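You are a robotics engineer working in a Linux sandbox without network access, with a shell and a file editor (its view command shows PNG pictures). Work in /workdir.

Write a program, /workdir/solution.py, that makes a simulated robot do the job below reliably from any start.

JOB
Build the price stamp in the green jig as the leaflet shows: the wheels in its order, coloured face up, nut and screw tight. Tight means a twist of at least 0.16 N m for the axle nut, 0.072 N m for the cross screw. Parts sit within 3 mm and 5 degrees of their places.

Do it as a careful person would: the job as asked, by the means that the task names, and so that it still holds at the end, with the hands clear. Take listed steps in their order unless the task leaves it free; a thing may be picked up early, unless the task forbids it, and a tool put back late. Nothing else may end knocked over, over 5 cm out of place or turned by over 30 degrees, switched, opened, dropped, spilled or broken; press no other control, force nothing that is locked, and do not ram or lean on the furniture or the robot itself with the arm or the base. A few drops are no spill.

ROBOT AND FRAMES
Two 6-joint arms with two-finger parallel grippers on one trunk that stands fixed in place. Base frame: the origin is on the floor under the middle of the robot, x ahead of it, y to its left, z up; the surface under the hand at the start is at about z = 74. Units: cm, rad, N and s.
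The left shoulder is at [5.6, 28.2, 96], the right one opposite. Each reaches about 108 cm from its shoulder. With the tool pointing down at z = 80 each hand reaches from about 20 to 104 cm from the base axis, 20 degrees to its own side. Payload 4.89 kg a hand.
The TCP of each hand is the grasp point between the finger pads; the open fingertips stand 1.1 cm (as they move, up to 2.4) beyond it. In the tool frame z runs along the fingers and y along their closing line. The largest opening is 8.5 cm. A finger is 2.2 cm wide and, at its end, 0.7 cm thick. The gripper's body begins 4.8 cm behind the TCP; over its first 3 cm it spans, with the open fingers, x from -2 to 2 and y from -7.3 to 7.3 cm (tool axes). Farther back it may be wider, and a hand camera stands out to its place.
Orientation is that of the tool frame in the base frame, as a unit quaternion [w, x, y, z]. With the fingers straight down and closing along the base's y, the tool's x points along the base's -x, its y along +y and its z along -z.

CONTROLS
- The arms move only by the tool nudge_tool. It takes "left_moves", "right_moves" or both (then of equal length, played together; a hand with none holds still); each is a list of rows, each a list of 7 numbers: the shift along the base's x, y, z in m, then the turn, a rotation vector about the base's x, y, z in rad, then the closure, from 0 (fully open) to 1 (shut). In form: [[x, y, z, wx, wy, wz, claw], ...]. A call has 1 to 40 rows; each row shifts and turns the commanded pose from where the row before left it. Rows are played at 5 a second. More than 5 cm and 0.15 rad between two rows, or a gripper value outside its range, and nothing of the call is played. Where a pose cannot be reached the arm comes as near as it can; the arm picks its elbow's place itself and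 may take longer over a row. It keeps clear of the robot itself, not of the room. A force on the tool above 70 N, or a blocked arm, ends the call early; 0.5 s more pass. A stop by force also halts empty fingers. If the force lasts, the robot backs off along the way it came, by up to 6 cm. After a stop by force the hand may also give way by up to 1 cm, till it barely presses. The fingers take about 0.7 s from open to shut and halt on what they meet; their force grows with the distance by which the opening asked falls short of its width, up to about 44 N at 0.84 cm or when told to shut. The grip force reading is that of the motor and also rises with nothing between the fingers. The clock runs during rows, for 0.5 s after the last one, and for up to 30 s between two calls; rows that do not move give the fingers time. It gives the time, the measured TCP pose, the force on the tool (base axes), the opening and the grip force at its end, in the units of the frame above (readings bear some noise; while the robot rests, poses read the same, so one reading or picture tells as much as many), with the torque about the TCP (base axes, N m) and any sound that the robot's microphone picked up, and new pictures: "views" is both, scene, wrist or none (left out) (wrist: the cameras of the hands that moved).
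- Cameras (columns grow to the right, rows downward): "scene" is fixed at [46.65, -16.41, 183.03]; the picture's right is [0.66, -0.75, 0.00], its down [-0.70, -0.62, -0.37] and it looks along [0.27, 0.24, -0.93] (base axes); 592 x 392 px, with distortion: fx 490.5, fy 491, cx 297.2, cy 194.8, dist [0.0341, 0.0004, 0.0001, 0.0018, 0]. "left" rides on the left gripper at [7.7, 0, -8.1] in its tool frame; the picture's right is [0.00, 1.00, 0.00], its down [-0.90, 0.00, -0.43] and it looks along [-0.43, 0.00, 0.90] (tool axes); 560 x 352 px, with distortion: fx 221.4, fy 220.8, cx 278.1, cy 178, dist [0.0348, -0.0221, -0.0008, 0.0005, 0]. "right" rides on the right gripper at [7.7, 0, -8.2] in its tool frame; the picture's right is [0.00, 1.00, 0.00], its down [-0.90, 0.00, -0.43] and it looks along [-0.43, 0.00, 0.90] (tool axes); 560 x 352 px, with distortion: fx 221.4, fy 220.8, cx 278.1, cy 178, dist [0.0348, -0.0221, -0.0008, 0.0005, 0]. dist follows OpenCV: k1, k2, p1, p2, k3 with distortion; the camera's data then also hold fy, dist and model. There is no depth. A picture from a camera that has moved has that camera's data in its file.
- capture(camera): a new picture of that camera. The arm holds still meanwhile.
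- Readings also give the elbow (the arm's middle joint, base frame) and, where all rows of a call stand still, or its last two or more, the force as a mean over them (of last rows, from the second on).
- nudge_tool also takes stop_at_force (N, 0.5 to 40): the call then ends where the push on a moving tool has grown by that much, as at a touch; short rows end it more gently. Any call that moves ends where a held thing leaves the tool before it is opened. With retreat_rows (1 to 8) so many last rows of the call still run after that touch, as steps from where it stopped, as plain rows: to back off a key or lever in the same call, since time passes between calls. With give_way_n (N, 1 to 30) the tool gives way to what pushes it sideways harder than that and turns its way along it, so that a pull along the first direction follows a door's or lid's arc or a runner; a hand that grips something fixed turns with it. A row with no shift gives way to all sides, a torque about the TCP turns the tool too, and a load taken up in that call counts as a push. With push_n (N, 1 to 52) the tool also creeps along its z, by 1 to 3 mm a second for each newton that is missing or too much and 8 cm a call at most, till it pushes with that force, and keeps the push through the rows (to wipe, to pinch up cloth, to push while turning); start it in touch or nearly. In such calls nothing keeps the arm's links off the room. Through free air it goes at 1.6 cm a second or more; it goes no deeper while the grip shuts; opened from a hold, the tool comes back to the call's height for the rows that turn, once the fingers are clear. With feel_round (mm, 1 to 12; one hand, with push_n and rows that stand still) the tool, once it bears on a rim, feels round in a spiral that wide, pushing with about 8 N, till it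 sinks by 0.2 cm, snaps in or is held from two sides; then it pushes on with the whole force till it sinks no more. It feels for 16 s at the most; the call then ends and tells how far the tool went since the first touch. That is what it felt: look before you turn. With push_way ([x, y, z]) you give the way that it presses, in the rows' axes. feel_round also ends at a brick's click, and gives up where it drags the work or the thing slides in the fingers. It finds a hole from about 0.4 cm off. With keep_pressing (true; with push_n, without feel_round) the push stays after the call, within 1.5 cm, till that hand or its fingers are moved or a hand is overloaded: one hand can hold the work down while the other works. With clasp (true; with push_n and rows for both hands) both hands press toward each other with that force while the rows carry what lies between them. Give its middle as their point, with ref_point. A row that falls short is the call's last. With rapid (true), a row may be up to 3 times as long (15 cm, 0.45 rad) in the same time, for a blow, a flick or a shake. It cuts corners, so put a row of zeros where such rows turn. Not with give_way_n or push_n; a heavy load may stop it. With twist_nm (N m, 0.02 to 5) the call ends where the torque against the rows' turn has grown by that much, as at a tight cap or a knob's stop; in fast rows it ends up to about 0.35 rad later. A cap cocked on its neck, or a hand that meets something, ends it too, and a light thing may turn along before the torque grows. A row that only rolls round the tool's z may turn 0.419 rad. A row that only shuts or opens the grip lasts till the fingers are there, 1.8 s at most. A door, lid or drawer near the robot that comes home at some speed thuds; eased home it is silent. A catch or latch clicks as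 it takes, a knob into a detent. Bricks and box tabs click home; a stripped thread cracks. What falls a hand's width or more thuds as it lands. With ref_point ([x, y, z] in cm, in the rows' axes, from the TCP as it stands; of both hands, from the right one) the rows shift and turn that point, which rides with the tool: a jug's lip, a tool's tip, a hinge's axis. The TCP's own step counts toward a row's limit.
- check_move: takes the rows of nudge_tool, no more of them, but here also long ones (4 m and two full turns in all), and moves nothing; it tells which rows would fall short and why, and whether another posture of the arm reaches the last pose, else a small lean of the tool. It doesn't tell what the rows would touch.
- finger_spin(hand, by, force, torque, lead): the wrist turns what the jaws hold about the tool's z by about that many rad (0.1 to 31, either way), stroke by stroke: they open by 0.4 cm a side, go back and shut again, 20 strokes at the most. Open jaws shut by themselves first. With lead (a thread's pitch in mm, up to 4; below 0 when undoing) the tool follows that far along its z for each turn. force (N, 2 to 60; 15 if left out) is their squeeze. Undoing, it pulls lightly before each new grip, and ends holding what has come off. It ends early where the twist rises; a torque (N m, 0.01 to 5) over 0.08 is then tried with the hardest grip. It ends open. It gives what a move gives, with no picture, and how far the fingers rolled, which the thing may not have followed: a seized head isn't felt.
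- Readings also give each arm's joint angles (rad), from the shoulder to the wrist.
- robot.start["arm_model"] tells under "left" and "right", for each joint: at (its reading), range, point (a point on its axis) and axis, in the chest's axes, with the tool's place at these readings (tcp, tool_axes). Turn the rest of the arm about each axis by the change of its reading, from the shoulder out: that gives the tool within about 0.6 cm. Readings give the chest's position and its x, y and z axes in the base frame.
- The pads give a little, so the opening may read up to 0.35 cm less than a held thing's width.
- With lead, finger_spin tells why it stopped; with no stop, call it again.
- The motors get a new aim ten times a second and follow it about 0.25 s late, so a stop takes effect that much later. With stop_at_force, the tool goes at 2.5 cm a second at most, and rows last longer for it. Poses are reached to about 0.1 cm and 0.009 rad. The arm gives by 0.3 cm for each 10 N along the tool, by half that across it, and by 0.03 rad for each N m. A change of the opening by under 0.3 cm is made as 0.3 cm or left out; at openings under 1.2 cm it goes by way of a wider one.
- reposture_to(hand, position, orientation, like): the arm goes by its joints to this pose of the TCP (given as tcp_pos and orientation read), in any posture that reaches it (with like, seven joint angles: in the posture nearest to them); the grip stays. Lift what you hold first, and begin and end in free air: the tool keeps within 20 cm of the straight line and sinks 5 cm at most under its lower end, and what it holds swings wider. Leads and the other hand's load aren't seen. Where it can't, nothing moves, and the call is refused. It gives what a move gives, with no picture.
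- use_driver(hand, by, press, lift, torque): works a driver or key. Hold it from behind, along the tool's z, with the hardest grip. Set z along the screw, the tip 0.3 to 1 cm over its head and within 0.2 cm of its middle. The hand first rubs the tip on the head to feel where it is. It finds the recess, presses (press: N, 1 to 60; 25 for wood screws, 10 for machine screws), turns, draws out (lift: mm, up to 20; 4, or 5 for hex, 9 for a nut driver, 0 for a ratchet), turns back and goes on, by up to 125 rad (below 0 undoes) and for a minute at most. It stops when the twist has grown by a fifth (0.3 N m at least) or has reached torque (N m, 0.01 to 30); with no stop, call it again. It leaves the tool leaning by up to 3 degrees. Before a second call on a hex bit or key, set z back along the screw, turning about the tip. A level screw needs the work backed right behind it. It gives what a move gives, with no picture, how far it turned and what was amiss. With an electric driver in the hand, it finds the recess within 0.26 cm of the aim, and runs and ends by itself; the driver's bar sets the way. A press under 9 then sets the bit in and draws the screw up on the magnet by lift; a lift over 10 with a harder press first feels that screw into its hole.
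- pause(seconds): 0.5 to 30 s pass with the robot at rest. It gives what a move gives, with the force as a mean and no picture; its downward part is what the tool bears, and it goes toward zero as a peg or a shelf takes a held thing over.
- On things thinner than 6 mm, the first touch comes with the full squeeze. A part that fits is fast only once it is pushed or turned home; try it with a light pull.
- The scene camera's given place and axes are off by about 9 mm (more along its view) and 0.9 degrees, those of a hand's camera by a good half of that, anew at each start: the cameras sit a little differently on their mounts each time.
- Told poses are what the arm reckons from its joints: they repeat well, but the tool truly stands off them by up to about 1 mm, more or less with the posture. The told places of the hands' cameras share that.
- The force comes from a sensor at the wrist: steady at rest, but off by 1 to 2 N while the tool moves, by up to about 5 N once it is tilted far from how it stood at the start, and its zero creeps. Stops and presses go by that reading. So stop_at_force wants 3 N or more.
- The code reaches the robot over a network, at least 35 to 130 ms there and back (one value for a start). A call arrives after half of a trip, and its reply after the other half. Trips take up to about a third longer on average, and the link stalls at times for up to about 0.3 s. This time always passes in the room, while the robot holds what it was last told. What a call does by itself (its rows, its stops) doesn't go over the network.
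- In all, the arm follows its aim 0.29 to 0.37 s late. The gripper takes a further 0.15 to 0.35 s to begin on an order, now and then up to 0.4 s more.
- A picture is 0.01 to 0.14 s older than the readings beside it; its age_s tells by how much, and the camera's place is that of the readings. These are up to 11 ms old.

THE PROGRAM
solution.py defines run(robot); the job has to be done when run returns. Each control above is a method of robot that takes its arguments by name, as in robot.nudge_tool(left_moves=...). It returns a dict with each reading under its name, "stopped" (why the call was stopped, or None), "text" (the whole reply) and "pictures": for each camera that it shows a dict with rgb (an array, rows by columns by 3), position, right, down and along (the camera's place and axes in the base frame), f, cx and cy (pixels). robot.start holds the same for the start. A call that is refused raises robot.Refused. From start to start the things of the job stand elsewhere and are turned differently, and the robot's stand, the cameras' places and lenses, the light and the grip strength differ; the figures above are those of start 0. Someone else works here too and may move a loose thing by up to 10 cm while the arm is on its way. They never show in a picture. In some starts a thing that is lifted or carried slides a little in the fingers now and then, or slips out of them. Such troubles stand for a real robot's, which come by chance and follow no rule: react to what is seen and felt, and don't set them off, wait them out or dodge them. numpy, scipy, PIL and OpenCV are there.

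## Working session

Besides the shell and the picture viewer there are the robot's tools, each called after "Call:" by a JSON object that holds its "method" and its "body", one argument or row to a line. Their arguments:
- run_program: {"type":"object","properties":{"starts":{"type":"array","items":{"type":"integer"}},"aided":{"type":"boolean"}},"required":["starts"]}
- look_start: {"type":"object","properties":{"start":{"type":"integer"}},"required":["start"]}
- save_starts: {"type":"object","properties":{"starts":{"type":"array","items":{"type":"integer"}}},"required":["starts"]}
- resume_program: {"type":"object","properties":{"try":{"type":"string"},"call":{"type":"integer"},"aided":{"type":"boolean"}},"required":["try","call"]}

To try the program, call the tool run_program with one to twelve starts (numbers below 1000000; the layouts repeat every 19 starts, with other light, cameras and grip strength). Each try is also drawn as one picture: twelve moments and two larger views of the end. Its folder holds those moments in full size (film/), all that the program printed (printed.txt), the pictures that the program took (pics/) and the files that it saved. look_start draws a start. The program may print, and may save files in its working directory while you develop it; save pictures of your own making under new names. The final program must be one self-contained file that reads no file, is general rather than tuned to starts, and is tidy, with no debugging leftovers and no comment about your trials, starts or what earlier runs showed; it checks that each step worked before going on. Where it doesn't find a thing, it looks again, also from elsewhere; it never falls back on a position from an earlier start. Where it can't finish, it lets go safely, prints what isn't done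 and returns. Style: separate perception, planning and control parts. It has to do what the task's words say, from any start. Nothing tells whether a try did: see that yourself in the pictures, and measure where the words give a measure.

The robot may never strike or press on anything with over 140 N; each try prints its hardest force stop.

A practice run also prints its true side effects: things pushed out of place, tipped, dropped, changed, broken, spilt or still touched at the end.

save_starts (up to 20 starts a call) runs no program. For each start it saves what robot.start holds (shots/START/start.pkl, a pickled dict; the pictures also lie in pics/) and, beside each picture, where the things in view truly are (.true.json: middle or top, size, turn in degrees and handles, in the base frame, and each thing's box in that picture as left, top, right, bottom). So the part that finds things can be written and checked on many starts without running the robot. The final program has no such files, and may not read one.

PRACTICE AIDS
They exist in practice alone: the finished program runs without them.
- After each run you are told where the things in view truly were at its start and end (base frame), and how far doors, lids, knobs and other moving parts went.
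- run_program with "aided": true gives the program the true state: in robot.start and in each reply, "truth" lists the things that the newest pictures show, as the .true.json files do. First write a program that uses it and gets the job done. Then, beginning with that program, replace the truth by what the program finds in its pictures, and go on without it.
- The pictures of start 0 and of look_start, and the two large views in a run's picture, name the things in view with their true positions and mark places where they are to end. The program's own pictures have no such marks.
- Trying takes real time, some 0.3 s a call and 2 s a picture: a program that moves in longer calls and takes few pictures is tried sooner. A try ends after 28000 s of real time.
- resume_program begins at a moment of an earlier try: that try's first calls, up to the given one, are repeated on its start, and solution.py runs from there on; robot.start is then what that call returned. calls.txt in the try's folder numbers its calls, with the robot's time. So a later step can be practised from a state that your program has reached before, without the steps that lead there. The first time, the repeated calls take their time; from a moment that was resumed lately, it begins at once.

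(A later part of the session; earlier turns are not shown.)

```bash
cd /workdir; cat dev/p7_planning.py dev/p8_arm.py
```

```text
# ======================================================================================
# Planning: keeping clear of things
# ======================================================================================

CRUISE = TABLE + 11.0
MARGIN = 1.0
FULL_OPENING, PALM = 8.51, 4.8


class Setback(Exception):
    """A step did not work out, but may be tried again."""


class Impasse(Exception):
    """The job can't be finished."""


@functools.lru_cache(maxsize=256)
def hand_bulk(opening):
    """The hand with its body and the housing of its camera."""
    return Shape([*hand_shape(opening).solids, prism(rectangle(-2, 2, -3.8, 3.8), -7.8, -PALM),
                  prism(rectangle(-5.8, 10.3, -2.6, 2.6), -13, -7.4)])


class Rig:
    """An arm as it is to move: its links, its hand at some opening, and its load in the tool frame."""

    def __init__(self, arm, opening, load=None):
        self.arm, self.linkage, self.load = arm, arm.linkage, load
        self.shape = hand_bulk(round(opening, 1))
        self.hull = np.vstack([self.shape.corners, self.shape.points[::15], *([load.points[::5]] if load else [])])

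    def spheres(self, tool):
        """Centres and radii that cover it all, or None out of reach."""
        links = self.linkage.posture(tool)
        return links and (np.vstack([links[0], apply(tool, self.hull)]), np.append(links[1], np.zeros(len(self.hull))))

    def raised(self, tool, level=CRUISE):
        return shifted(tool, EZ * max(0.0, level - apply(tool, self.hull)[:, 2].min()))

    def leeway(self, tool, points, with_load=False):
        """How far the hand stays from the points as it comes straight down to the pose."""
        gaps = [9.0]
        points = points[np.linalg.norm(points - tool[:3, 3], axis=1) < 17]
        for height in (0, 1.5, 3, 5, 8) if len(points) else ():
            local = apply(inverse(shifted(tool, EZ * height)), points)
            gaps.append(-self.shape.depth(local).max())
            if with_load:
                gaps.append(-self.load.shape.depth(apply(inverse(self.load.frame), local)).max())
        return min(gaps)


class Room:
    """What stands in the arms' way. All but walls, leaflet and arms stays under the cruising height."""

    def __init__(self):
        self.jig, self.walls, self.easels = None, [], []
        self.parked = {}
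        self.stamp = []
        self.strays = {}

    def bodies(self, but=None):
        return [body for body in (self.jig, *self.stamp, *self.strays.values()) if body and body is not but]

    def points(self, but=None):
        return np.vstack([np.zeros((0, 3)), *(body.points[::2] for body in self.bodies(but))])

    def blockers(self, but=None):
        return self.easels + self.bodies(but)

    @contextlib.contextmanager
    def including(self, part):
        """Counts the part in with the stamp for the time being."""
        self.stamp.append(part)
        try:
            yield
        finally:
            self.stamp.remove(part)

    def holds(self, point):
        """Whether a point lies in the work area round the jig."""
        x, y, _ = apply(inverse(self.jig.frame), point)
        return -70 < x < 70 and -42 < y < 45 and all(point @ normal < offset for normal, offset in self.walls)

    def clearance(self, rig, tool):
        """How far all of the rig stays from the walls, the leaflet and the other arm, which is parked."""
        spheres = rig.spheres(tool)
        if not spheres:
            return -math.inf
        centres, radii = spheres
        gaps = [offset - centres @ normal for normal, offset in self.walls]
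        gaps += [-easel.shape.depth(apply(inverse(easel.frame), centres)) for easel in self.easels]
        gaps += [(cdist(centres, others) - sizes).min(1) - 2
                 for arm, (others, sizes) in self.parked.items() if arm is not rig.arm]
        return min((float((gap - radii).min()) for gap in gaps), default=math.inf)

    def admits(self, rig, tool):
        return min(self.clearance(rig, tool), self.clearance(rig, rig.raised(tool))) > MARGIN

    def route(self, rig, start, goal):
        """Waypoints: up to the cruising height, across, drawing back where need be, and down."""
        least = min(MARGIN, self.clearance(rig, start) - 0.3, self.clearance(rig, goal) - 0.3)
        for extra, back, on in sorted(itertools.product((0, 3, 8), (0, 8, 16, 26), (0, 8, 16, 26)), key=sum):
            first, last = rig.raised(start, CRUISE + extra), rig.raised(goal, CRUISE + extra)
            across = [first, shifted(first, -EX * back), shifted(last, -EX * on), last]
            legs = [rig.linkage.between(a, b, 3.0, 0.2) for a, b in itertools.pairwise([start, *across, goal])]
            if (all(rig.raised(tool)[2, 3] < tool[2, 3] + 0.7 for leg in legs[1:-1] for tool in leg)
                    and all(self.clearance(rig, tool) >= max(least, -1) for leg in legs for tool in leg[:-1])):
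                return [*across, goal]
        raise Setback("the arm has no clear way")


# ======================================================================================
# Planning: where to look from
# ======================================================================================

def viewpoint(room, arm, target, heading, distance, tilt=0.0, level=TABLE + 4):
    """A clear pose in which the camera aims at the target, leaning as far as the reach demands; or None."""
    rig, camera = Rig(arm, FULL_OPENING), arm.mount.true
    across = rot(EZ * arm.linkage.bearing(pose(target, DOWN)))[:, 1]
    for lean, extra in itertools.product((0, 12, 24, 36), (0, 5)):
        axes = rot(across * -rad(lean)) @ tool_axes(heading, tilt)
        tool = rig.raised(pose(target - axes @ apply(camera, EZ * (distance + extra)), axes), level)
        eye = apply(tool, camera[:3, 3])
        if (room.admits(rig, tool) and rig.leeway(tool, room.points()) > 1.5
                and not any(easel.hides(eye, np.array([target]), 0.5)[0] for easel in room.easels)):
            return tool
    return None


def close_viewpoints(room, arm, target, distance, first, blockers):
    """Two poses that show the target from well apart, or None; first is the heading that is tried first."""
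    tools, sights = [], []
    for turn in (0, 70, -70, 35, -35, 105, -105, 140, -140):
        tool = viewpoint(room, arm, target, first + rad(turn), distance)
        if tool is None:
            continue
        eye = apply(tool, arm.mount.true[:3, 3])
        apart = all(unit(eye - target) @ sight < math.cos(rad(19)) for sight in sights)
        if apart and not any(body.hides(eye, np.array([target]), 0.6)[0] for body in blockers):
            tools.append(tool)
            sights.append(unit(eye - target))
        if len(tools) == 2:
            return tools
    return None


# ======================================================================================
# Planning: the steps of the job, and how to hold each part
# ======================================================================================

@dataclass
class Pinch:
    """A way to hold a part: where the fingertips go in its frame, and the tool's headings there."""
    point: tuple
    width: float
    opening: float
    headings: tuple = tuple(range(0, 360, 15))
    on_floor: bool = False

    def tool(self, heading, tilt):
        """The tool's pose in the part's frame. A tilted hand holds with the lower corners of its pads."""
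        axes = tool_axes(heading, tilt)
        along = min(0.85, 2 * abs(tilt))
        tips = self.point - axes[:, 0] * math.copysign(along, tilt) + EZ * (1.1 - along) * abs(math.sin(tilt))
        return pose(tips - axes[:, 2] * fingertip(self.width), axes)


BY_AXLE = Pinch((0, 0, 5.8), 0.8, 3.0)
BY_BLOCK = Pinch((0, 0, 3.6), 2.6, 4.5, (0, 180))
BY_BLOCK_ENDS = Pinch((0, 0, 4.5), 3.2, 5.0, (90, 270))
BY_WHEEL = Pinch((0, 0, 0.15), 3.95, 5.1)
BY_SPACER = Pinch((0, 0, 0.04), 2.55, 3.6)
BY_COVER = Pinch((2.3, 0, 0.04), 3.0, 4.2, (0, 180))
BY_NUT = Pinch((0, 0, 0.3), 2.78, 3.9)
BY_SHANK = Pinch((-0.81, 0, 0), 0.42, 1.4, (180,), True)
BY_HEAD = Pinch((0.69, 0, 0), 0.87, 1.8, (0, 180), True)
BY_LENGTH = Pinch((0, 0, 0), 1.79, 2.8, (90, 270), True)
BY_HEAD_FROM_ABOVE = Pinch((0, 0, SHANK + 0.05), 0.87, 1.8)
BY_KNOB = Pinch((6.3, 0, 2.3), 2.7, 4.4, (0, 180))


@dataclass
class Thread:
    """How a part is screwed down: the hold, its way (cm), the lead (mm), and the twists needed and aimed at."""
    pinch: Pinch
    travel: float
    lead: float
    least: float
    aim: float


@dataclass
class Step:
    """A part and its seat. Positions are in the frame of the axle plate as it lies in the jig."""
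    kind: Kind
    pinches: tuple
    seat: tuple
    ledges: tuple
    aside: tuple
    heading: float = None
    thread: Thread = None

    @property
    def on_axle(self):
        return self.seat[0] == 0 and self.seat[2] > 0

    def goal(self, plate, held):
        """The tool's pose with the part in its seat; a round part is turned to suit the hand."""
        seat = plate @ pose(self.seat)
        if self.heading is not None:
            turn = yaw_of(plate) + self.heading - split_axes((seat @ inverse(held))[:3, :3])[0]
            seat = seat @ level_pose((0, 0, 0), turn)
        return seat @ inverse(held)

    def hover(self, plate, goal):
        """The pose in which one picture shows both the part and where it goes."""
        return shifted(goal, plate[:3, :3] @ self.aside + EZ * (self.ledges[0] + 0.6))


def assembly_steps(wheel_order):
    """The leaflet's steps. Ledges are the heights over a seat at which a part may catch on its way down."""
    def on_axle(kind, pinch, height, aside=(3, 0, 0), heading=0.0, thread=None):
        ledges = tuple(top - height for top in (AXLE, AXLE - 1.85) if top > height + 0.3)
        return Step(kind, (pinch,), (0, 0, height), ledges, aside, heading, thread)

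    steps = [Step(AXLE_PLATE, (BY_AXLE,), (0, 0, 0), (0.35,), (0, 0, 1.8)),
             Step(HANDLE_BLOCK, (BY_BLOCK, BY_BLOCK_ENDS), (BLOCK_X, 0, PLATE), (0.82,), (0, 0, 2.0))]
    height = PLATE
    for tint in wheel_order:
        steps += [on_axle(WHEELS[tint], BY_WHEEL, height), on_axle(SPACER_RING, BY_SPACER, height + WHEEL)]
        height += WHEEL + SPACER
    return steps[:-1] + [
        on_axle(COVER_PLATE, BY_COVER, COVER_SEAT, (0, -3.5, 0.2), None),
        on_axle(AXLE_NUT, BY_NUT, AXLE - 0.68, (0, 3, 0), math.pi / 2, Thread(BY_NUT, 0.8, 1.25, 0.16, 0.22)),
        Step(CROSS_SCREW, (BY_SHANK, BY_HEAD, BY_LENGTH), (BLOCK_X, 0, COVER_SEAT + COVER - 0.82), (0.82, 0.49),
             (0, 1.5, 0), math.pi / 2, Thread(BY_HEAD_FROM_ABOVE, 0.56, 0.8, 0.072, 0.12))]


@dataclass
class Grasp:
    """An arm's pose at a part. A direct one serves to fit the part; others only to lay it down elsewhere."""
    arm: object
    pinch: Pinch
    tool: np.ndarray
    direct: bool


def serves(room, step, plate, rig, pinch):
    """Whether the rig can fit its load as it holds it."""
    if pinch is not step.pinches[0]:
        return False
    if step.kind is CROSS_SCREW:
        return rig.arm.hand == "right" and lean_of(rig.load.frame @ pose(rotation=DOWN)) < 0.01
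    goal = step.goal(plate, rig.load.frame)
    hover = step.hover(plate, goal)
    return (lean_of(goal @ pose(rotation=DOWN)) < rad(19 if step.kind is HANDLE_BLOCK else 5)
            and all(room.admits(rig, tool) and rig.linkage.spare(tool) > 1.5 for tool in (goal, hover)))


def plan_grasp(room, arms, step, plate, part, clutter):
    """The best grasp: clear of things, upright, and fit for the step if there is such a one."""
    points = np.vstack([room.points(part), clutter])
    options = []
    for arm, pinch in itertools.product(arms, step.pinches):
        for heading, tilt in itertools.product(pinch.headings, (0, 10, -10, 18, -18, 27, -27, 36, -36)):
            tool = part.frame @ pinch.tool(rad(heading), rad(tilt))
            if arm.linkage.spare(tool) > 1.2 and lean_of(tool @ pose(rotation=DOWN)) < rad(40):
                held = inverse(tool) @ part.frame
                direct = abs(tilt) < 19 and serves(room, step, plate, Rig(arm, pinch.width, Body(part.shape, held)), pinch)
                cost = (2.5 * (not direct) + abs(tilt) / 25 + 0.15 * abs(arm.linkage.roll(tool))
                        + 0.4 * (arm is not arms[0]) + (step.kind is AXLE_PLATE) * (1 - math.sin(rad(heading))))
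                options.append((cost, Grasp(arm, pinch, tool, direct)))
    best, least = None, 14.0
    for cost, grasp in sorted(options, key=lambda option: option[0]):
        rig = Rig(grasp.arm, grasp.pinch.opening)
        if cost < least and room.admits(rig, grasp.tool):
            leeway = rig.leeway(grasp.tool, points)
            cost += 1.2 * max(0.0, 1.2 - leeway) + 10 * max(0.0, 0.3 - leeway)
            if cost < least:
                best, least = grasp, cost
    if best is None:
        raise Setback(f"the {step.kind.name} lies where no hand can take it")
    return best


def plan_laying(room, rig, kind, clutter):
    """The tool's pose with its load at rest on a free spot in front of the jig."""
    points = np.vstack([room.points(), clutter])
    tree, options = cKDTree(points[:, :2]), []
    turns = (-90, -120, -60) if kind is CROSS_SCREW else (0, 30, -30)
    for x, y, turn in itertools.product(range(-12, 20, 2), range(-13, -30, -2), (*turns, *range(60, 330, 30))):
        place = room.jig.frame @ pose((x, y, 0)) @ level_pose((0, 0, 0), rad(turn + 15 * (kind is CROSS_SCREW))) @ kind.at_rest
        tool = place @ inverse(rig.load.frame)
        free = tree.query(apply(place, rig.load.shape.corners[::6])[:, :2])[0].min()
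        cost = (max(0.0, 5 - free) + math.hypot(x - 5, y + 16) / 20 + 0.7 * (turn not in turns)
                + 0.1 * abs(rig.linkage.roll(tool)))
        options.append((cost, tool))
    for _, tool in sorted(options, key=lambda option: option[0]):
        if room.admits(rig, tool) and rig.leeway(tool, points, with_load=True) > 1:
            return tool
    raise Setback(f"there is no free spot for the {kind.name}")


def plan_nesting(goal, held):
    """The axle plate's way into its close pocket: round end first, drawn against the wall there, then levelled."""
    seat = goal @ held
    return [seat @ pose((x - 1.5, 0, z), rot(EY * -rad(tilt))) @ pose((1.5, 0, 0)) @ inverse(held)
            for x, z, tilt in ((0.9, 1.0, 15), (0.9, 0, 15), (-0.2, 0, 15), (-0.12, -0.03, 2), (-0.03, -0.06, 0))]


def plan_handover(room):
    """The right hand's pose as it offers the screw, head first, to the left."""
    axes = tool_axes(rad(-90), rad(-45))
    return pose(apply(room.jig.frame, (12, -19, 13)) - axes[:, 2] * fingertip(BY_SHANK.width), axes)


def plan_taking(giver, held):
    """The left hand's pose along the offered screw, with its fingertips at the underside of the head."""
    along = -(giver @ inverse(BY_SHANK.tool(math.pi, 0)) @ SCREW_AT_REST)[:3, 2]
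    back = unit(-EX + along * along[0])
    tips = apply(giver @ held @ SCREW_AT_REST, (0, 0, SHANK))
    return pose(tips - along * fingertip(BY_HEAD.width), np.column_stack([back, np.cross(along, back), along]))


# ======================================================================================
# Control: one arm
# ======================================================================================

class Arm:
    def __init__(self, robot, hand):
        self.robot, self.hand, self.reply = robot, hand, robot.start
        chest = pose(robot.start["chest position"], np.transpose(robot.start["chest axes"]))
        self.linkage = Linkage(robot.start["arm_model"][hand], chest)
        self.mount = Mount(self.tool, robot.start["pictures"][hand])
        self.side = 1 if hand == "left" else -1
        self.closure = 0.0
        self.load, self.load_width, self.lost_at = None, 0.0, None

    def reading(self, name):
        return np.array(self.reply[f"{self.hand}_{name}"], float)

    @property
    def tool(self):
        w, x, y, z = self.reading("orientation")
        return pose(self.reading("tcp_pos"), Rotation.from_quat([x, y, z, w]).as_matrix())

    @property
    def opening(self):
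        return float(self.reading("opening"))

    @property
    def rig(self):
        return Rig(self, self.opening, self.load)

    def play(self, steps, **options):
        """Plays steps of [shift in cm, turn]; tells whether they were stopped."""
        rows = [[*(float(v) / 100 for v in step[:3]), *map(float, step[3:]), self.closure] for step in steps]
        for first in range(0, len(rows), 40):
            self.reply = self.robot.nudge_tool(**{f"{self.hand}_moves": rows[first:first + 40]}, **options)
            if self.load and self.opening < 0.55 * self.load_width:
                self.load, self.lost_at = None, self.tool[:3, 3]
                raise Setback("the part slipped out of the fingers")
            if self.reply["stopped"]:
                return True
        return False

    def feel(self, *goals, stride=0.4, turn=0.12, **options):
        """Goes straight from goal to goal; tells whether it was stopped."""
        way = [self.tool]
        for goal in goals:
            if norm(offset_between(way[-1], goal)) > 1e-4:
                way += self.linkage.between(way[-1], goal, stride, turn)
        steps = [[*(b[:3, 3] - a[:3, 3]), *rotvec(b[:3, :3] @ a[:3, :3].T)] for a, b in itertools.pairwise(way)]
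        return self.play(steps + [np.zeros(6)], **options)

    def move(self, *goals, stride=4.0, **options):
        """Goes through free air."""
        if self.feel(*goals, stride=stride, **options) or norm((self.tool - goals[-1])[:3, 3]) > 1.0:
            raise Setback(f"the {self.hand} arm was held up on its way")

    def settle(self, goal, tolerance=0.025):
        """Goes to a goal close by and works off the error that the joints' friction leaves."""
        for _ in range(4):
            self.feel(goal, stride=1.0)
            if norm((self.tool - goal)[:2, 3]) < tolerance:
                break

    def lower(self, bottom, wary):
        """Goes straight down till it touches, slowly round the wary heights; tells whether it touched."""
        height, steps = self.tool[2, 3], []
        while height > bottom + 0.01:
            slow = any(-0.25 < height - level < 0.7 for level in wary)
            steps.append(min(0.1 if slow else 0.35, height - bottom))
            height -= steps[-1]
        return self.play([[0, 0, -step, 0, 0, 0] for step in [*steps, 0]], stop_at_force=4)

    def lift(self, height, stride=1.0):
        self.feel(shifted(self.tool, EZ * height), stride=stride)

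    def grip(self, opening):
        self.load = None
        closure = float(np.clip(1 - opening / FULL_OPENING, 0, 1))
        if closure != self.closure:
            self.closure = closure
            self.play(np.zeros((3, 6)))

    def take(self, pinch, shape, frame):
        """Shuts the fingers on a part at that pose and checks its width."""
        self.grip(0)
        if abs(self.opening - pinch.width) > 0.12 + 0.06 * pinch.width:
            self.grip(max(pinch.opening, self.opening + 0.8))
            raise Setback("the fingers did not shut on the part as planned")
        self.load, self.load_width = Body(shape, inverse(self.tool) @ frame), self.opening

    def release(self):
        self.grip(self.opening + 0.9)

    def spin(self, lead, torque):
        """Turns what lies between the fingers for a while; tells whether it has drawn tight."""
        self.load = None
        self.reply = self.robot.finger_spin(hand=self.hand, by=16.0, force=20, torque=torque, lead=lead)
        self.closure = 1 - self.opening / FULL_OPENING
        return bool(self.reply["stopped"])

    def wring(self, enough):
        """Turns on clockwise with the hardest grip till the twist is enough or it slips; gives the twist."""
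        rest = np.mean([self.robot.pause(seconds=0.5)[f"{self.hand}_torque"][2] for _ in range(4)])
        self.grip(0)
        twists, best = [], 0.0
        while len(twists) < 12 and best < enough:
            self.play([[0, 0, 0, 0, 0, -0.04]])
            twists.append(self.reading("torque")[2] - rest)
            best = max(best, np.median([0, 0, *twists][-3:]))
        self.release()
        return best

    def look(self):
        picture = self.robot.capture(camera=self.hand)["pictures"][self.hand]
        return View(picture, self.mount, self.reading("tcp_pos"), self.opening)


class Pilot:
    """Moves one arm at a time through the room, with the other one parked."""

    def __init__(self, arms, room):
        self.arms, self.room, self.busy = arms, room, set(arms)
        self.rests = {arm: pose((42, 33 * arm.side, 102), DOWN) for arm in arms}
        room.parked = {arm: Rig(arm, FULL_OPENING).spheres(self.rests[arm]) for arm in arms}

    def nearest_first(self, point):
        return sorted(self.arms, key=lambda arm: norm(arm.linkage.base - point) - 10 * (arm in self.busy))

    def park(self, arm):
        if arm in self.busy:
            arm.move(*self.room.route(arm.rig, arm.tool, self.rests[arm]))
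            self.busy.remove(arm)

    def travel(self, arm, goal):
        for other in self.arms:
            if other is not arm:
                self.park(other)
        self.busy.add(arm)
        *across, last = self.room.route(arm.rig, arm.tool, goal)
        if across[-1][2, 3] < last[2, 3] + 1.5:
            arm.move(*across, last)
        else:
            arm.move(*across)
            arm.move(last, stride=0.5, stop_at_force=8)

    def view_from(self, arm, tool):
        if arm.opening < FULL_OPENING - 0.5:
            arm.move(arm.rig.raised(arm.tool), stride=2.0)
            arm.grip(FULL_OPENING)
        self.travel(arm, tool)
        return arm.look()
```

```bash
cd /workdir; cat dev/p9_control.py
```

```text
# ======================================================================================
# Control: looking round
# ======================================================================================

# Where each hand surveys from: offsets from the jig's middle, heading and tilt (degrees)
SURVEY = {"left": [(-25, 0, 0, 0), (-2, 3, 0, 0), (-2, 28, 0, 0), (8, 35, 15, 20), (-25, 28, 0, 0), (-20, 30, 75, 20)],
          "right": [(-25, -5, 0, 0), (-2, -8, 0, 0), (-2, -28, 0, 0), (8, -38, 0, 20), (-2, -46, 0, 0), (-25, -35, 0, 0)]}
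# How the jig is viewed for calibration: heading, tilt, distance, and aim to the side
CALIBRATION = [(0, 0, 32, 0), (0, 0, 23, -10), (0, 0, 23, 10), (0, 25, 26, 0),
               (60, 0, 23, 0), (100, 0, 30, 0), (-60, 0, 23, 0), (-100, 0, 30, 0)]


class Scout:
    """Takes the cameras round and finds things with them."""

    def __init__(self, pilot):
        self.pilot, self.room, self.arms = pilot, pilot.room, pilot.arms
        self.survey_views, self.taken = [], []

    def get_bearings(self):
        """Finds the jig, the leaflet and the walls, and calibrates both cameras on the jig."""
        views, jig, leaflet = [], None, None
        for x, y, z in ((48, 24, 104), (44, 14, 110), (54, 30, 108)):
            for arm in self.arms:
                for tool in (pose((x, y * arm.side, z), DOWN),
                             pose((x + 4, y * arm.side, z), tool_axes(rad(-15 * arm.side), rad(28)))):
                    views.append(self.pilot.view_from(arm, tool))
            jig = find_jig(views) if jig is None else jig
            leaflet = None if jig is None else find_leaflet(views[1::2], jig)
            if leaflet is not None:
                break
        else:
            raise Setback("the jig and its leaflet were not found")
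        self.room.jig, self.room.easels = Body(JIG_SHAPE, jig), [Body(EASEL_SHAPE, leaflet)]
        for arm in reversed(self.arms):
            views += self.calibrate(arm)
        self.room.easels = [Body(EASEL_SHAPE, refit_leaflet(views, leaflet))]
        walls = (find_wall(views, self.room.jig.frame, outward, np.arange(near, far, 0.3), self.room.easels)
                 for outward, near, far in ((-EX, 35, 85), (EY, 20, 60)))
        self.room.walls = [(normal, offset - 1) for normal, offset in filter(None, walls)]

    def calibrate(self, arm):
        views = []
        for further in (0, 4):
            middle = apply(self.room.jig.frame, (5, 0, 1))
            tools = (viewpoint(self.room, arm, middle + EY * aside, rad(heading), distance + further, rad(tilt), CRUISE + 1)
                     for heading, tilt, distance, aside in CALIBRATION)
            views += [self.pilot.view_from(arm, tool) for tool in tools if tool is not None]
            jig = calibrate(views, self.room.jig.frame) if len(views) > 3 else None
            if jig and jig.support > 0.5:
                self.room.jig = jig
                return views
        raise Setback(f"the {arm.hand} camera could not be calibrated on the jig")

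    def read_leaflet(self):
        leaflet, arm, views = self.room.easels[0].frame, self.arms[0], []
        for x, heading, distance in ((3, 0, 32), (12, -15, 28), (-6, 10, 30), (3, 0, 40)):
            tool = viewpoint(self.room, arm, apply(leaflet @ SHEET, (x, 25, 1)), rad(heading), distance, rad(48), CRUISE)
            if tool is not None:
                views.append(self.pilot.view_from(arm, tool))
                order = read_wheel_order(views, refit_leaflet(views, leaflet))
                if order:
                    return order
        raise Setback("the order of the wheels could not be read from the leaflet")

    def survey(self, height=98.0, shift=(0.0, 0.0)):
        middle = apply(self.room.jig.frame, (5, 0, 0))[:2] + shift
        self.survey_views, self.taken = [], []
        for arm in sorted(self.arms, key=lambda arm: arm not in self.pilot.busy):
            for x, y, heading, tilt in SURVEY[arm.hand]:
                tools = (pose((*(middle + (x - back, y - arm.side * back)), height), tool_axes(rad(heading), rad(tilt)))
                         for back in (0, 4, 8, 12))
                tool = next((tool for tool in tools if self.room.admits(Rig(arm, FULL_OPENING), tool)), None)
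                if tool is not None:
                    self.survey_views.append(self.pilot.view_from(arm, tool))

    def close_views(self, target, distance, blockers, heading=None):
        for arm in self.pilot.nearest_first(target):
            first = arm.linkage.bearing(pose(target, DOWN)) - rad(35) if heading is None else heading
            tools = close_viewpoints(self.room, arm, target, distance, first, blockers)
            if tools:
                return [self.pilot.view_from(arm, tool) for tool in tools]
        return []

    def inspect(self, kind, lead, follow=True):
        """Looks closely at a lead, and round it if the part has been moved; gives (part, views) or None."""
        blockers = self.room.blockers(self.room.strays.get(kind))
        views = self.close_views(lead.middle, kind.distance, all_but_jig(blockers))
        if not views:
            return None
        part = kind.grounded(views, kind.examine(views, kind.seed(lead.frame), blockers).frame, blockers)
        if part.support > kind.least_support:
            return part, views
        nearby = candidates(kind, views[-1:], blockers, self.room.holds, 4) if follow else []
        if nearby and nearby[0].support > kind.least_support - 0.1:
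            return self.inspect(kind, nearby[0], False)
        return None

    def searches(self, kind, near):
        """Sets of views to search, with what stood in them and is gone: near a point, then ever new surveys."""
        if near is not None:
            yield self.close_views(np.array([*near[:2], TABLE + 1.0]), 28, []), []
        if kind is not CROSS_SCREW:
            yield self.survey_views, self.taken
        for height, shift in ((93, (0, 0)), (99, (-7, 6)), (91, (5, -6))):
            self.survey(height, shift)
            yield self.survey_views, []

    def find(self, kind, lead=None, near=None):
        """A loose part of that kind, and the close views that show it."""
        found = lead and self.inspect(kind, lead)
        searches = self.searches(kind, near)
        while not found:
            views, gone = next(searches, (None, None))
            if views is None:
                raise Setback(f"no {kind.name} was found")
            blockers = self.room.blockers(self.room.strays.get(kind)) + gone
            leads = [body for body in candidates(kind, views, blockers, self.room.holds)[:4] if body.support > 0.33]
            found = next(filter(None, (self.inspect(kind, body) for body in leads)), None)
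        if kind in self.room.strays:
            self.room.strays[kind] = found[0]
        return found

    def check(self, part, rise=0.0):
        """Where a part of the stamp truly sits; it is sought up to that far above its pose."""
        views = self.close_views(part.middle, 21, [], yaw_of(self.room.jig.frame) + rad(55))
        return refit_placed(views, part, rise, self.room.blockers(part)), views


# ======================================================================================
# Control: building the stamp
# ======================================================================================

ATTEMPTS = 8
PECKS = [np.array([radius * math.cos(angle), radius * math.sin(angle), 0])
         for radius, start in ((1, 0), (1.73, 30), (2, 0)) for angle in np.radians(start + np.array([0, 180, 60, 240, 120, 300]))]


class Builder:
    def __init__(self, robot):
        self.left, self.right = self.arms = [Arm(robot, hand) for hand in ("left", "right")]
        self.room = Room()
        self.pilot = Pilot(self.arms, self.room)
        self.scout = Scout(self.pilot)
        self.plate = None
        self.steps = None

    def prepare(self):
        self.scout.get_bearings()
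        self.steps = assembly_steps(self.scout.read_leaflet())
        self.plate = self.room.jig.frame @ pose((0, 0, JIG_TOP + 0.02))
        self.scout.survey()
        self.clear_the_jig(*self.steps[:2])

    def assemble(self):
        while self.steps:
            self.persist(self.steps[0], self.mount)
            self.steps.pop(0)
        self.square_handle()

    def left_to_do(self):
        if self.steps is None:
            return "the whole stamp"
        return ", ".join([*(step.kind.name for step in self.steps), "squaring the handle"])

    def clear_the_jig(self, plate_step, block_step):
        """Notes where the two tall parts stand, and takes the block away if it lies on the jig."""
        for kind in (AXLE_PLATE, HANDLE_BLOCK):
            self.room.strays[kind], _ = self.scout.find(kind)
        if plate_step.kind.shape.depth(apply(inverse(self.plate), self.room.strays[HANDLE_BLOCK].points) * (1, 1, 0.05)).max() > -1.5:
            self.persist(block_step, None)

    def persist(self, step, mount):
        """Gets a part and mounts it, or lays it aside; after a setback it is sought anew."""
        lead, near, touched = self.room.strays.get(step.kind), None, np.zeros((0, 3))
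        misplaced = None
        for _ in range(ATTEMPTS):
            part, views = misplaced or self.scout.find(step.kind, lead, near)
            blockers = [*self.room.easels, part]
            clutter = clutter_points(views, self.scout.survey_views, part.middle, blockers)
            lead, near, misplaced = part, None, None
            try:
                grasp = plan_grasp(self.room, self.pilot.nearest_first(part.middle), step, self.plate, part,
                                   np.vstack([clutter, touched]))
                if not self.pick(step.kind, part, grasp):
                    touched = np.vstack([touched, self.back_off(grasp)])
                elif mount and grasp.direct:
                    misplaced = mount(step, self.hand_over() if step.kind is CROSS_SCREW else grasp.arm)
                    if not misplaced:
                        return
                else:
                    lead = self.lay_down(step.kind, grasp.arm)
                    if not mount:
                        return
            except Setback as setback:
                print(f"{step.kind.name}: {setback}; trying again")
                lead, near = self.recover(step.kind, lead)
        raise Setback(f"the {step.kind.name} could not be fitted")

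    def recover(self, kind, lead):
        """Empties the hands; tells where to look for the part: (a lead, a point)."""
        near = None
        for arm in self.arms:
            if arm.load:
                with contextlib.suppress(Setback):
                    lead = self.lay_down(kind, arm)
            if arm.lost_at is not None:
                lead, near, arm.lost_at = None, arm.lost_at, None
        return lead, near

    def pick(self, kind, part, grasp):
        """Takes the part up; False if the fingers met something on their way down."""
        arm, pinch, level = grasp.arm, grasp.pinch, grasp.tool[2, 3]
        above = shifted(grasp.tool, EZ * (part.points[:, 2].max() - apply(part.frame, pinch.point)[2] + 2.2))
        self.pilot.travel(arm, Rig(arm, pinch.opening).raised(above))
        arm.grip(pinch.opening)
        self.pilot.travel(arm, above)
        arm.settle(above)
        again = fit([arm.look()], part.shape, part.frame, (0.1, 0.1, 0.02, 0, 0, 0.02), blockers=self.room.blockers(part))
        if again.support < 0.35 or norm(again.middle - part.middle) > 0.35:
            raise Setback("it is no longer where it was seen")
        touched = arm.lower(level - 0.35 * pinch.on_floor, [level])
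        if touched and arm.tool[2, 3] > level + 0.25:
            return False
        if touched:
            arm.play([[0, 0, 0.07, 0, 0, 0]])
        arm.take(pinch, part.shape, part.frame)
        self.scout.taken.append(part)
        self.room.strays.pop(kind, None)
        arm.lift(2.0, 0.5)
        return True

    @staticmethod
    def back_off(grasp):
        """Lifts the hand off what it met; gives points there for the next plan to avoid."""
        arm, half = grasp.arm, grasp.arm.opening / 2
        tips = apply(arm.tool, [(0, side * (half + 0.35), fingertip(arm.opening)) for side in (-1, 1)])
        arm.lift(2.0)
        return tips

    def lay_down(self, kind, arm):
        """Lays the load on a free spot in front of the jig, within reach of both hands."""
        middle = apply(self.room.jig.frame, (3, -20, 0))
        clutter = clutter_points([], self.scout.survey_views, middle, self.room.easels + self.scout.taken, 24, 0.6)
        if arm.load.shape is SCREW_SHAPE:
            arm.load = Body(LYING_SCREW_SHAPE, arm.load.frame @ inverse(SCREW_AT_REST))
        for _ in range(3):
            goal = plan_laying(self.room, arm.rig, kind, clutter)
            self.pilot.travel(arm, shifted(goal, EZ * 3))
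            arm.lower(goal[2, 3] - 1.2, [goal[2, 3]])
            part = Body(kind.shape, arm.tool @ arm.load.frame)
            if arm.tool[2, 3] < goal[2, 3] + 0.8:
                break
            clutter = np.vstack([clutter, part.points])
            arm.lift(2.0)
        else:
            arm.lower(goal[2, 3] - 1.2, [goal[2, 3]])
        arm.release()
        arm.lift(2.0)
        if kind in (AXLE_PLATE, HANDLE_BLOCK):
            self.room.strays[kind] = part
        return part

    def hand_over(self):
        """The right hand offers the screw by its shank, and the left takes it by its head."""
        left, right = self.left, self.right
        self.pilot.travel(right, plan_handover(self.room))
        right.load = refit_held(right.look(), right.load)
        goal = plan_taking(right.tool, right.load.frame)
        left.grip(BY_HEAD.opening)
        self.pilot.busy.add(left)
        try:
            left.move(goal @ pose((0, 0, -14)), goal @ pose((0, 0, -5)))
            left.move(goal @ pose((0, 0, -0.9)), stride=0.5, stop_at_force=6)
            left.settle(goal @ pose((0, 0, -0.9)))
            left.feel(goal, stride=0.1, stop_at_force=4)
            left.take(BY_HEAD, SCREW_SHAPE, right.tool @ right.load.frame @ SCREW_AT_REST)
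            right.release()
            left.feel(left.tool @ pose((0, 0, -2.5)), stride=0.5)
            right.move(right.tool @ pose((0, 0, -8)))
        finally:
            left.move(goal @ pose((0, 0, -14)))
        return left

    def aim(self, step, arm):
        """From one picture of the load and the stamp: the tool's pose with the load in its seat."""
        view, taken = arm.look(), arm.load
        arm.load = refit_held(view, taken)
        slide = offset_between(taken.frame, arm.load.frame)
        if arm.load.support < 0.3 or norm(slide[:3]) > 0.35 or norm(slide[3:5]) > rad(4):
            raise Setback("it has shifted in the fingers")

        def refit(body):
            blockers = [*self.room.blockers(body), Body(arm.load.shape, view.tool @ arm.load.frame)]
            return fit([view], body.shape, body.frame, (0.3, 0.3, 0.01, 0, 0, 0.01), blockers=blockers)

        stamp = {body.shape: body for body in self.room.stamp}
        if step.kind is AXLE_PLATE:
            plate = refit(self.room.jig).frame @ pose((0, 0, JIG_TOP + 0.02))
        elif step.kind is CROSS_SCREW:
            plate = refit(stamp[COVER_SHAPE]).frame @ pose((0, 0, -COVER_SEAT))
        else:
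            plate = refit(stamp[AXLE_SHAPE]).frame
        if step.kind is COVER_PLATE:
            x, y, _ = (refit(stamp[BLOCK_SHAPE]).frame - plate)[:3, 3]
            plate = level_pose(plate[:3, 3], math.atan2(y, x))
        return step.goal(plate, arm.load.frame)

    def mount(self, step, arm):
        """Brings the load into its seat and lets go. If it then sits wrong, gives (part, views)."""
        for _ in range(2):
            self.pilot.travel(arm, step.hover(self.plate, step.goal(self.plate, arm.load.frame)))
            goal = self.aim(step, arm)
            height = self.nest(arm, goal) if step.kind is AXLE_PLATE else self.feel_in(step, arm, goal)
            if height < 0.2 or (step.kind is AXLE_PLATE and height < 0.5) or (step.on_axle and height < step.ledges[0] - 1):
                break
            arm.lift(2.0)
        else:
            raise Setback("it would not go in")
        held, seat = arm.tool @ arm.load.frame, self.plate @ pose(step.seat)
        part = Body(arm.load.shape, level_pose(seat[:3, 3], yaw_of(held)))
        if step.thread:
            part.frame[:3, 3] = held[:3, 3]
            return self.tighten(arm, part, step.thread)
        arm.release()
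        arm.lift(step.ledges[0] + 1 - height, 0.7)
        with self.room.including(part):
            seen, views = self.scout.check(part, step.ledges[0])
        offset = offset_between(part.frame, seen.frame)
        if seen.support > 0.4 and norm(offset[:3]) < 0.27 and norm(offset[3:5]) < rad(1.3 if step.kind is AXLE_PLATE else 3.5):
            part.frame = level_pose((*seen.frame[:2, 3], seat[2, 3]), yaw_of(seen.frame))
        elif seen.support > 0.4 or height > 0.2:
            return seen, views
        self.room.stamp.append(part)
        if step.kind is AXLE_PLATE:
            self.plate = part.frame
        return None

    @staticmethod
    def nest(arm, goal):
        """Sets the axle plate in its pocket. Gives the height at which it ends."""
        start, *way = plan_nesting(goal, arm.load.frame)
        arm.settle(start)
        arm.feel(*way, stride=0.1, turn=0.02, stop_at_force=20)
        return ((arm.tool - goal) @ arm.load.frame)[2, 3]

    def feel_in(self, step, arm, goal):
        """Lowers the load; where it catches it is tried round about. Gives the height at which it ends."""
        level, wary = step.ledges[0] + 0.5, [goal[2, 3] + ledge for ledge in (*step.ledges, 0)]
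        bottom = max(goal[2, 3] - 0.3, self.plate[2, 3] + AXLE - PALM + 0.25)
        spot, pecks = shifted(goal, EZ * level), iter(())
        while True:
            arm.settle(spot)
            touched = arm.lower(bottom, wary)
            height = (arm.tool - goal)[2, 3]
            if height < 0.2 or not touched:
                return height
            if height < level - 0.2:
                entered = height < step.ledges[0] - 0.2
                level, middle = height, pose(arm.tool[:3, 3], goal[:3, :3])
                pecks = iter(PECKS[:6] if entered and step.on_axle else PECKS)
                pitch = 0.07 if entered else 0.12
            offset = next(pecks, None)
            if offset is None:
                return height
            arm.play([[0, 0, 0.25, 0, 0, 0]])
            spot = shifted(middle, offset * pitch + EZ * 0.25)

    def tighten(self, arm, part, thread):
        """Screws down the part that was just set on its thread, and checks that it is home and tight."""
        axis = level_pose(part.frame[:3, 3], split_axes(arm.tool[:3, :3])[0])
        arm.release()
        arm.settle(axis @ thread.pinch.tool(0, 0))
        for _ in range(8):
            tight = arm.spin(thread.lead, thread.aim)
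            if arm.opening < thread.pinch.width - 0.3:
                arm.lift(3.0)
                raise Setback("it has left its thread")
            if tight and arm.tool[2, 3] < (axis @ thread.pinch.tool(0, 0))[2, 3] - 0.5 * thread.travel:
                break
        part.frame = shifted(part.frame, -EZ * thread.travel)
        self.room.stamp.append(part)
        twist = 0.0
        for _ in range(3):
            if twist < thread.least:
                arm.settle(shifted(axis, -EZ * thread.travel) @ thread.pinch.tool(0, 0))
                twist = arm.wring(thread.aim)
        arm.lift(3.0)
        seen, _ = self.scout.check(part, thread.travel)
        if twist < thread.least or (seen.support > 0.4 and seen.frame[2, 3] > part.frame[2, 3] + 0.3):
            raise Impasse(f"the thread is not home and tight (twist {twist:.3f} N m)")

    def square_handle(self):
        """Tightening drags the block round on its pins; a pinch at the knob sets it straight again."""
        block = next(body for body in self.room.stamp if body.shape is BLOCK_SHAPE)
        straight = level_pose(self.plate[:3, 3], yaw_of(self.room.jig.frame)) @ pose((BLOCK_X, 0, PLATE))
        for _ in range(3):
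            block.frame = self.scout.check(block)[0].frame
            if abs(wrap(yaw_of(block.frame) - yaw_of(straight))) < rad(1.8):
                return
            arm, goal = self.left, straight @ BY_KNOB.tool(math.pi, 0)
            self.pilot.travel(arm, Rig(arm, BY_KNOB.opening).raised(goal))
            arm.grip(BY_KNOB.opening)
            self.pilot.travel(arm, shifted(goal, EZ * 3))
            arm.settle(shifted(goal, EZ * 3))
            arm.lower(goal[2, 3], [goal[2, 3]])
            arm.grip(0)
            arm.release()
            arm.lift(3.0)
        if abs(wrap(yaw_of(self.scout.check(block)[0].frame) - yaw_of(straight))) > rad(4):
            raise Setback("the handle block stays askew")

    def stand_back(self):
        """Sets down whatever is still held, and takes both hands out of the way."""
        for arm in self.arms:
            with contextlib.suppress(Setback):
                if arm.load:
                    arm.lower(arm.tool[2, 3] + TABLE - apply(arm.tool, arm.load.points)[:, 2].min() - 0.5, [])
                    arm.release()
                self.pilot.park(arm)


def run(robot):
    builder = Builder(robot)
    try:
        builder.prepare()
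        builder.assemble()
        print("The stamp is built.")
    except (Setback, Impasse, robot.Refused) as trouble:
        print(f"Stopped: {trouble}. Not done: {builder.left_to_do()}.")
    builder.stand_back()
```

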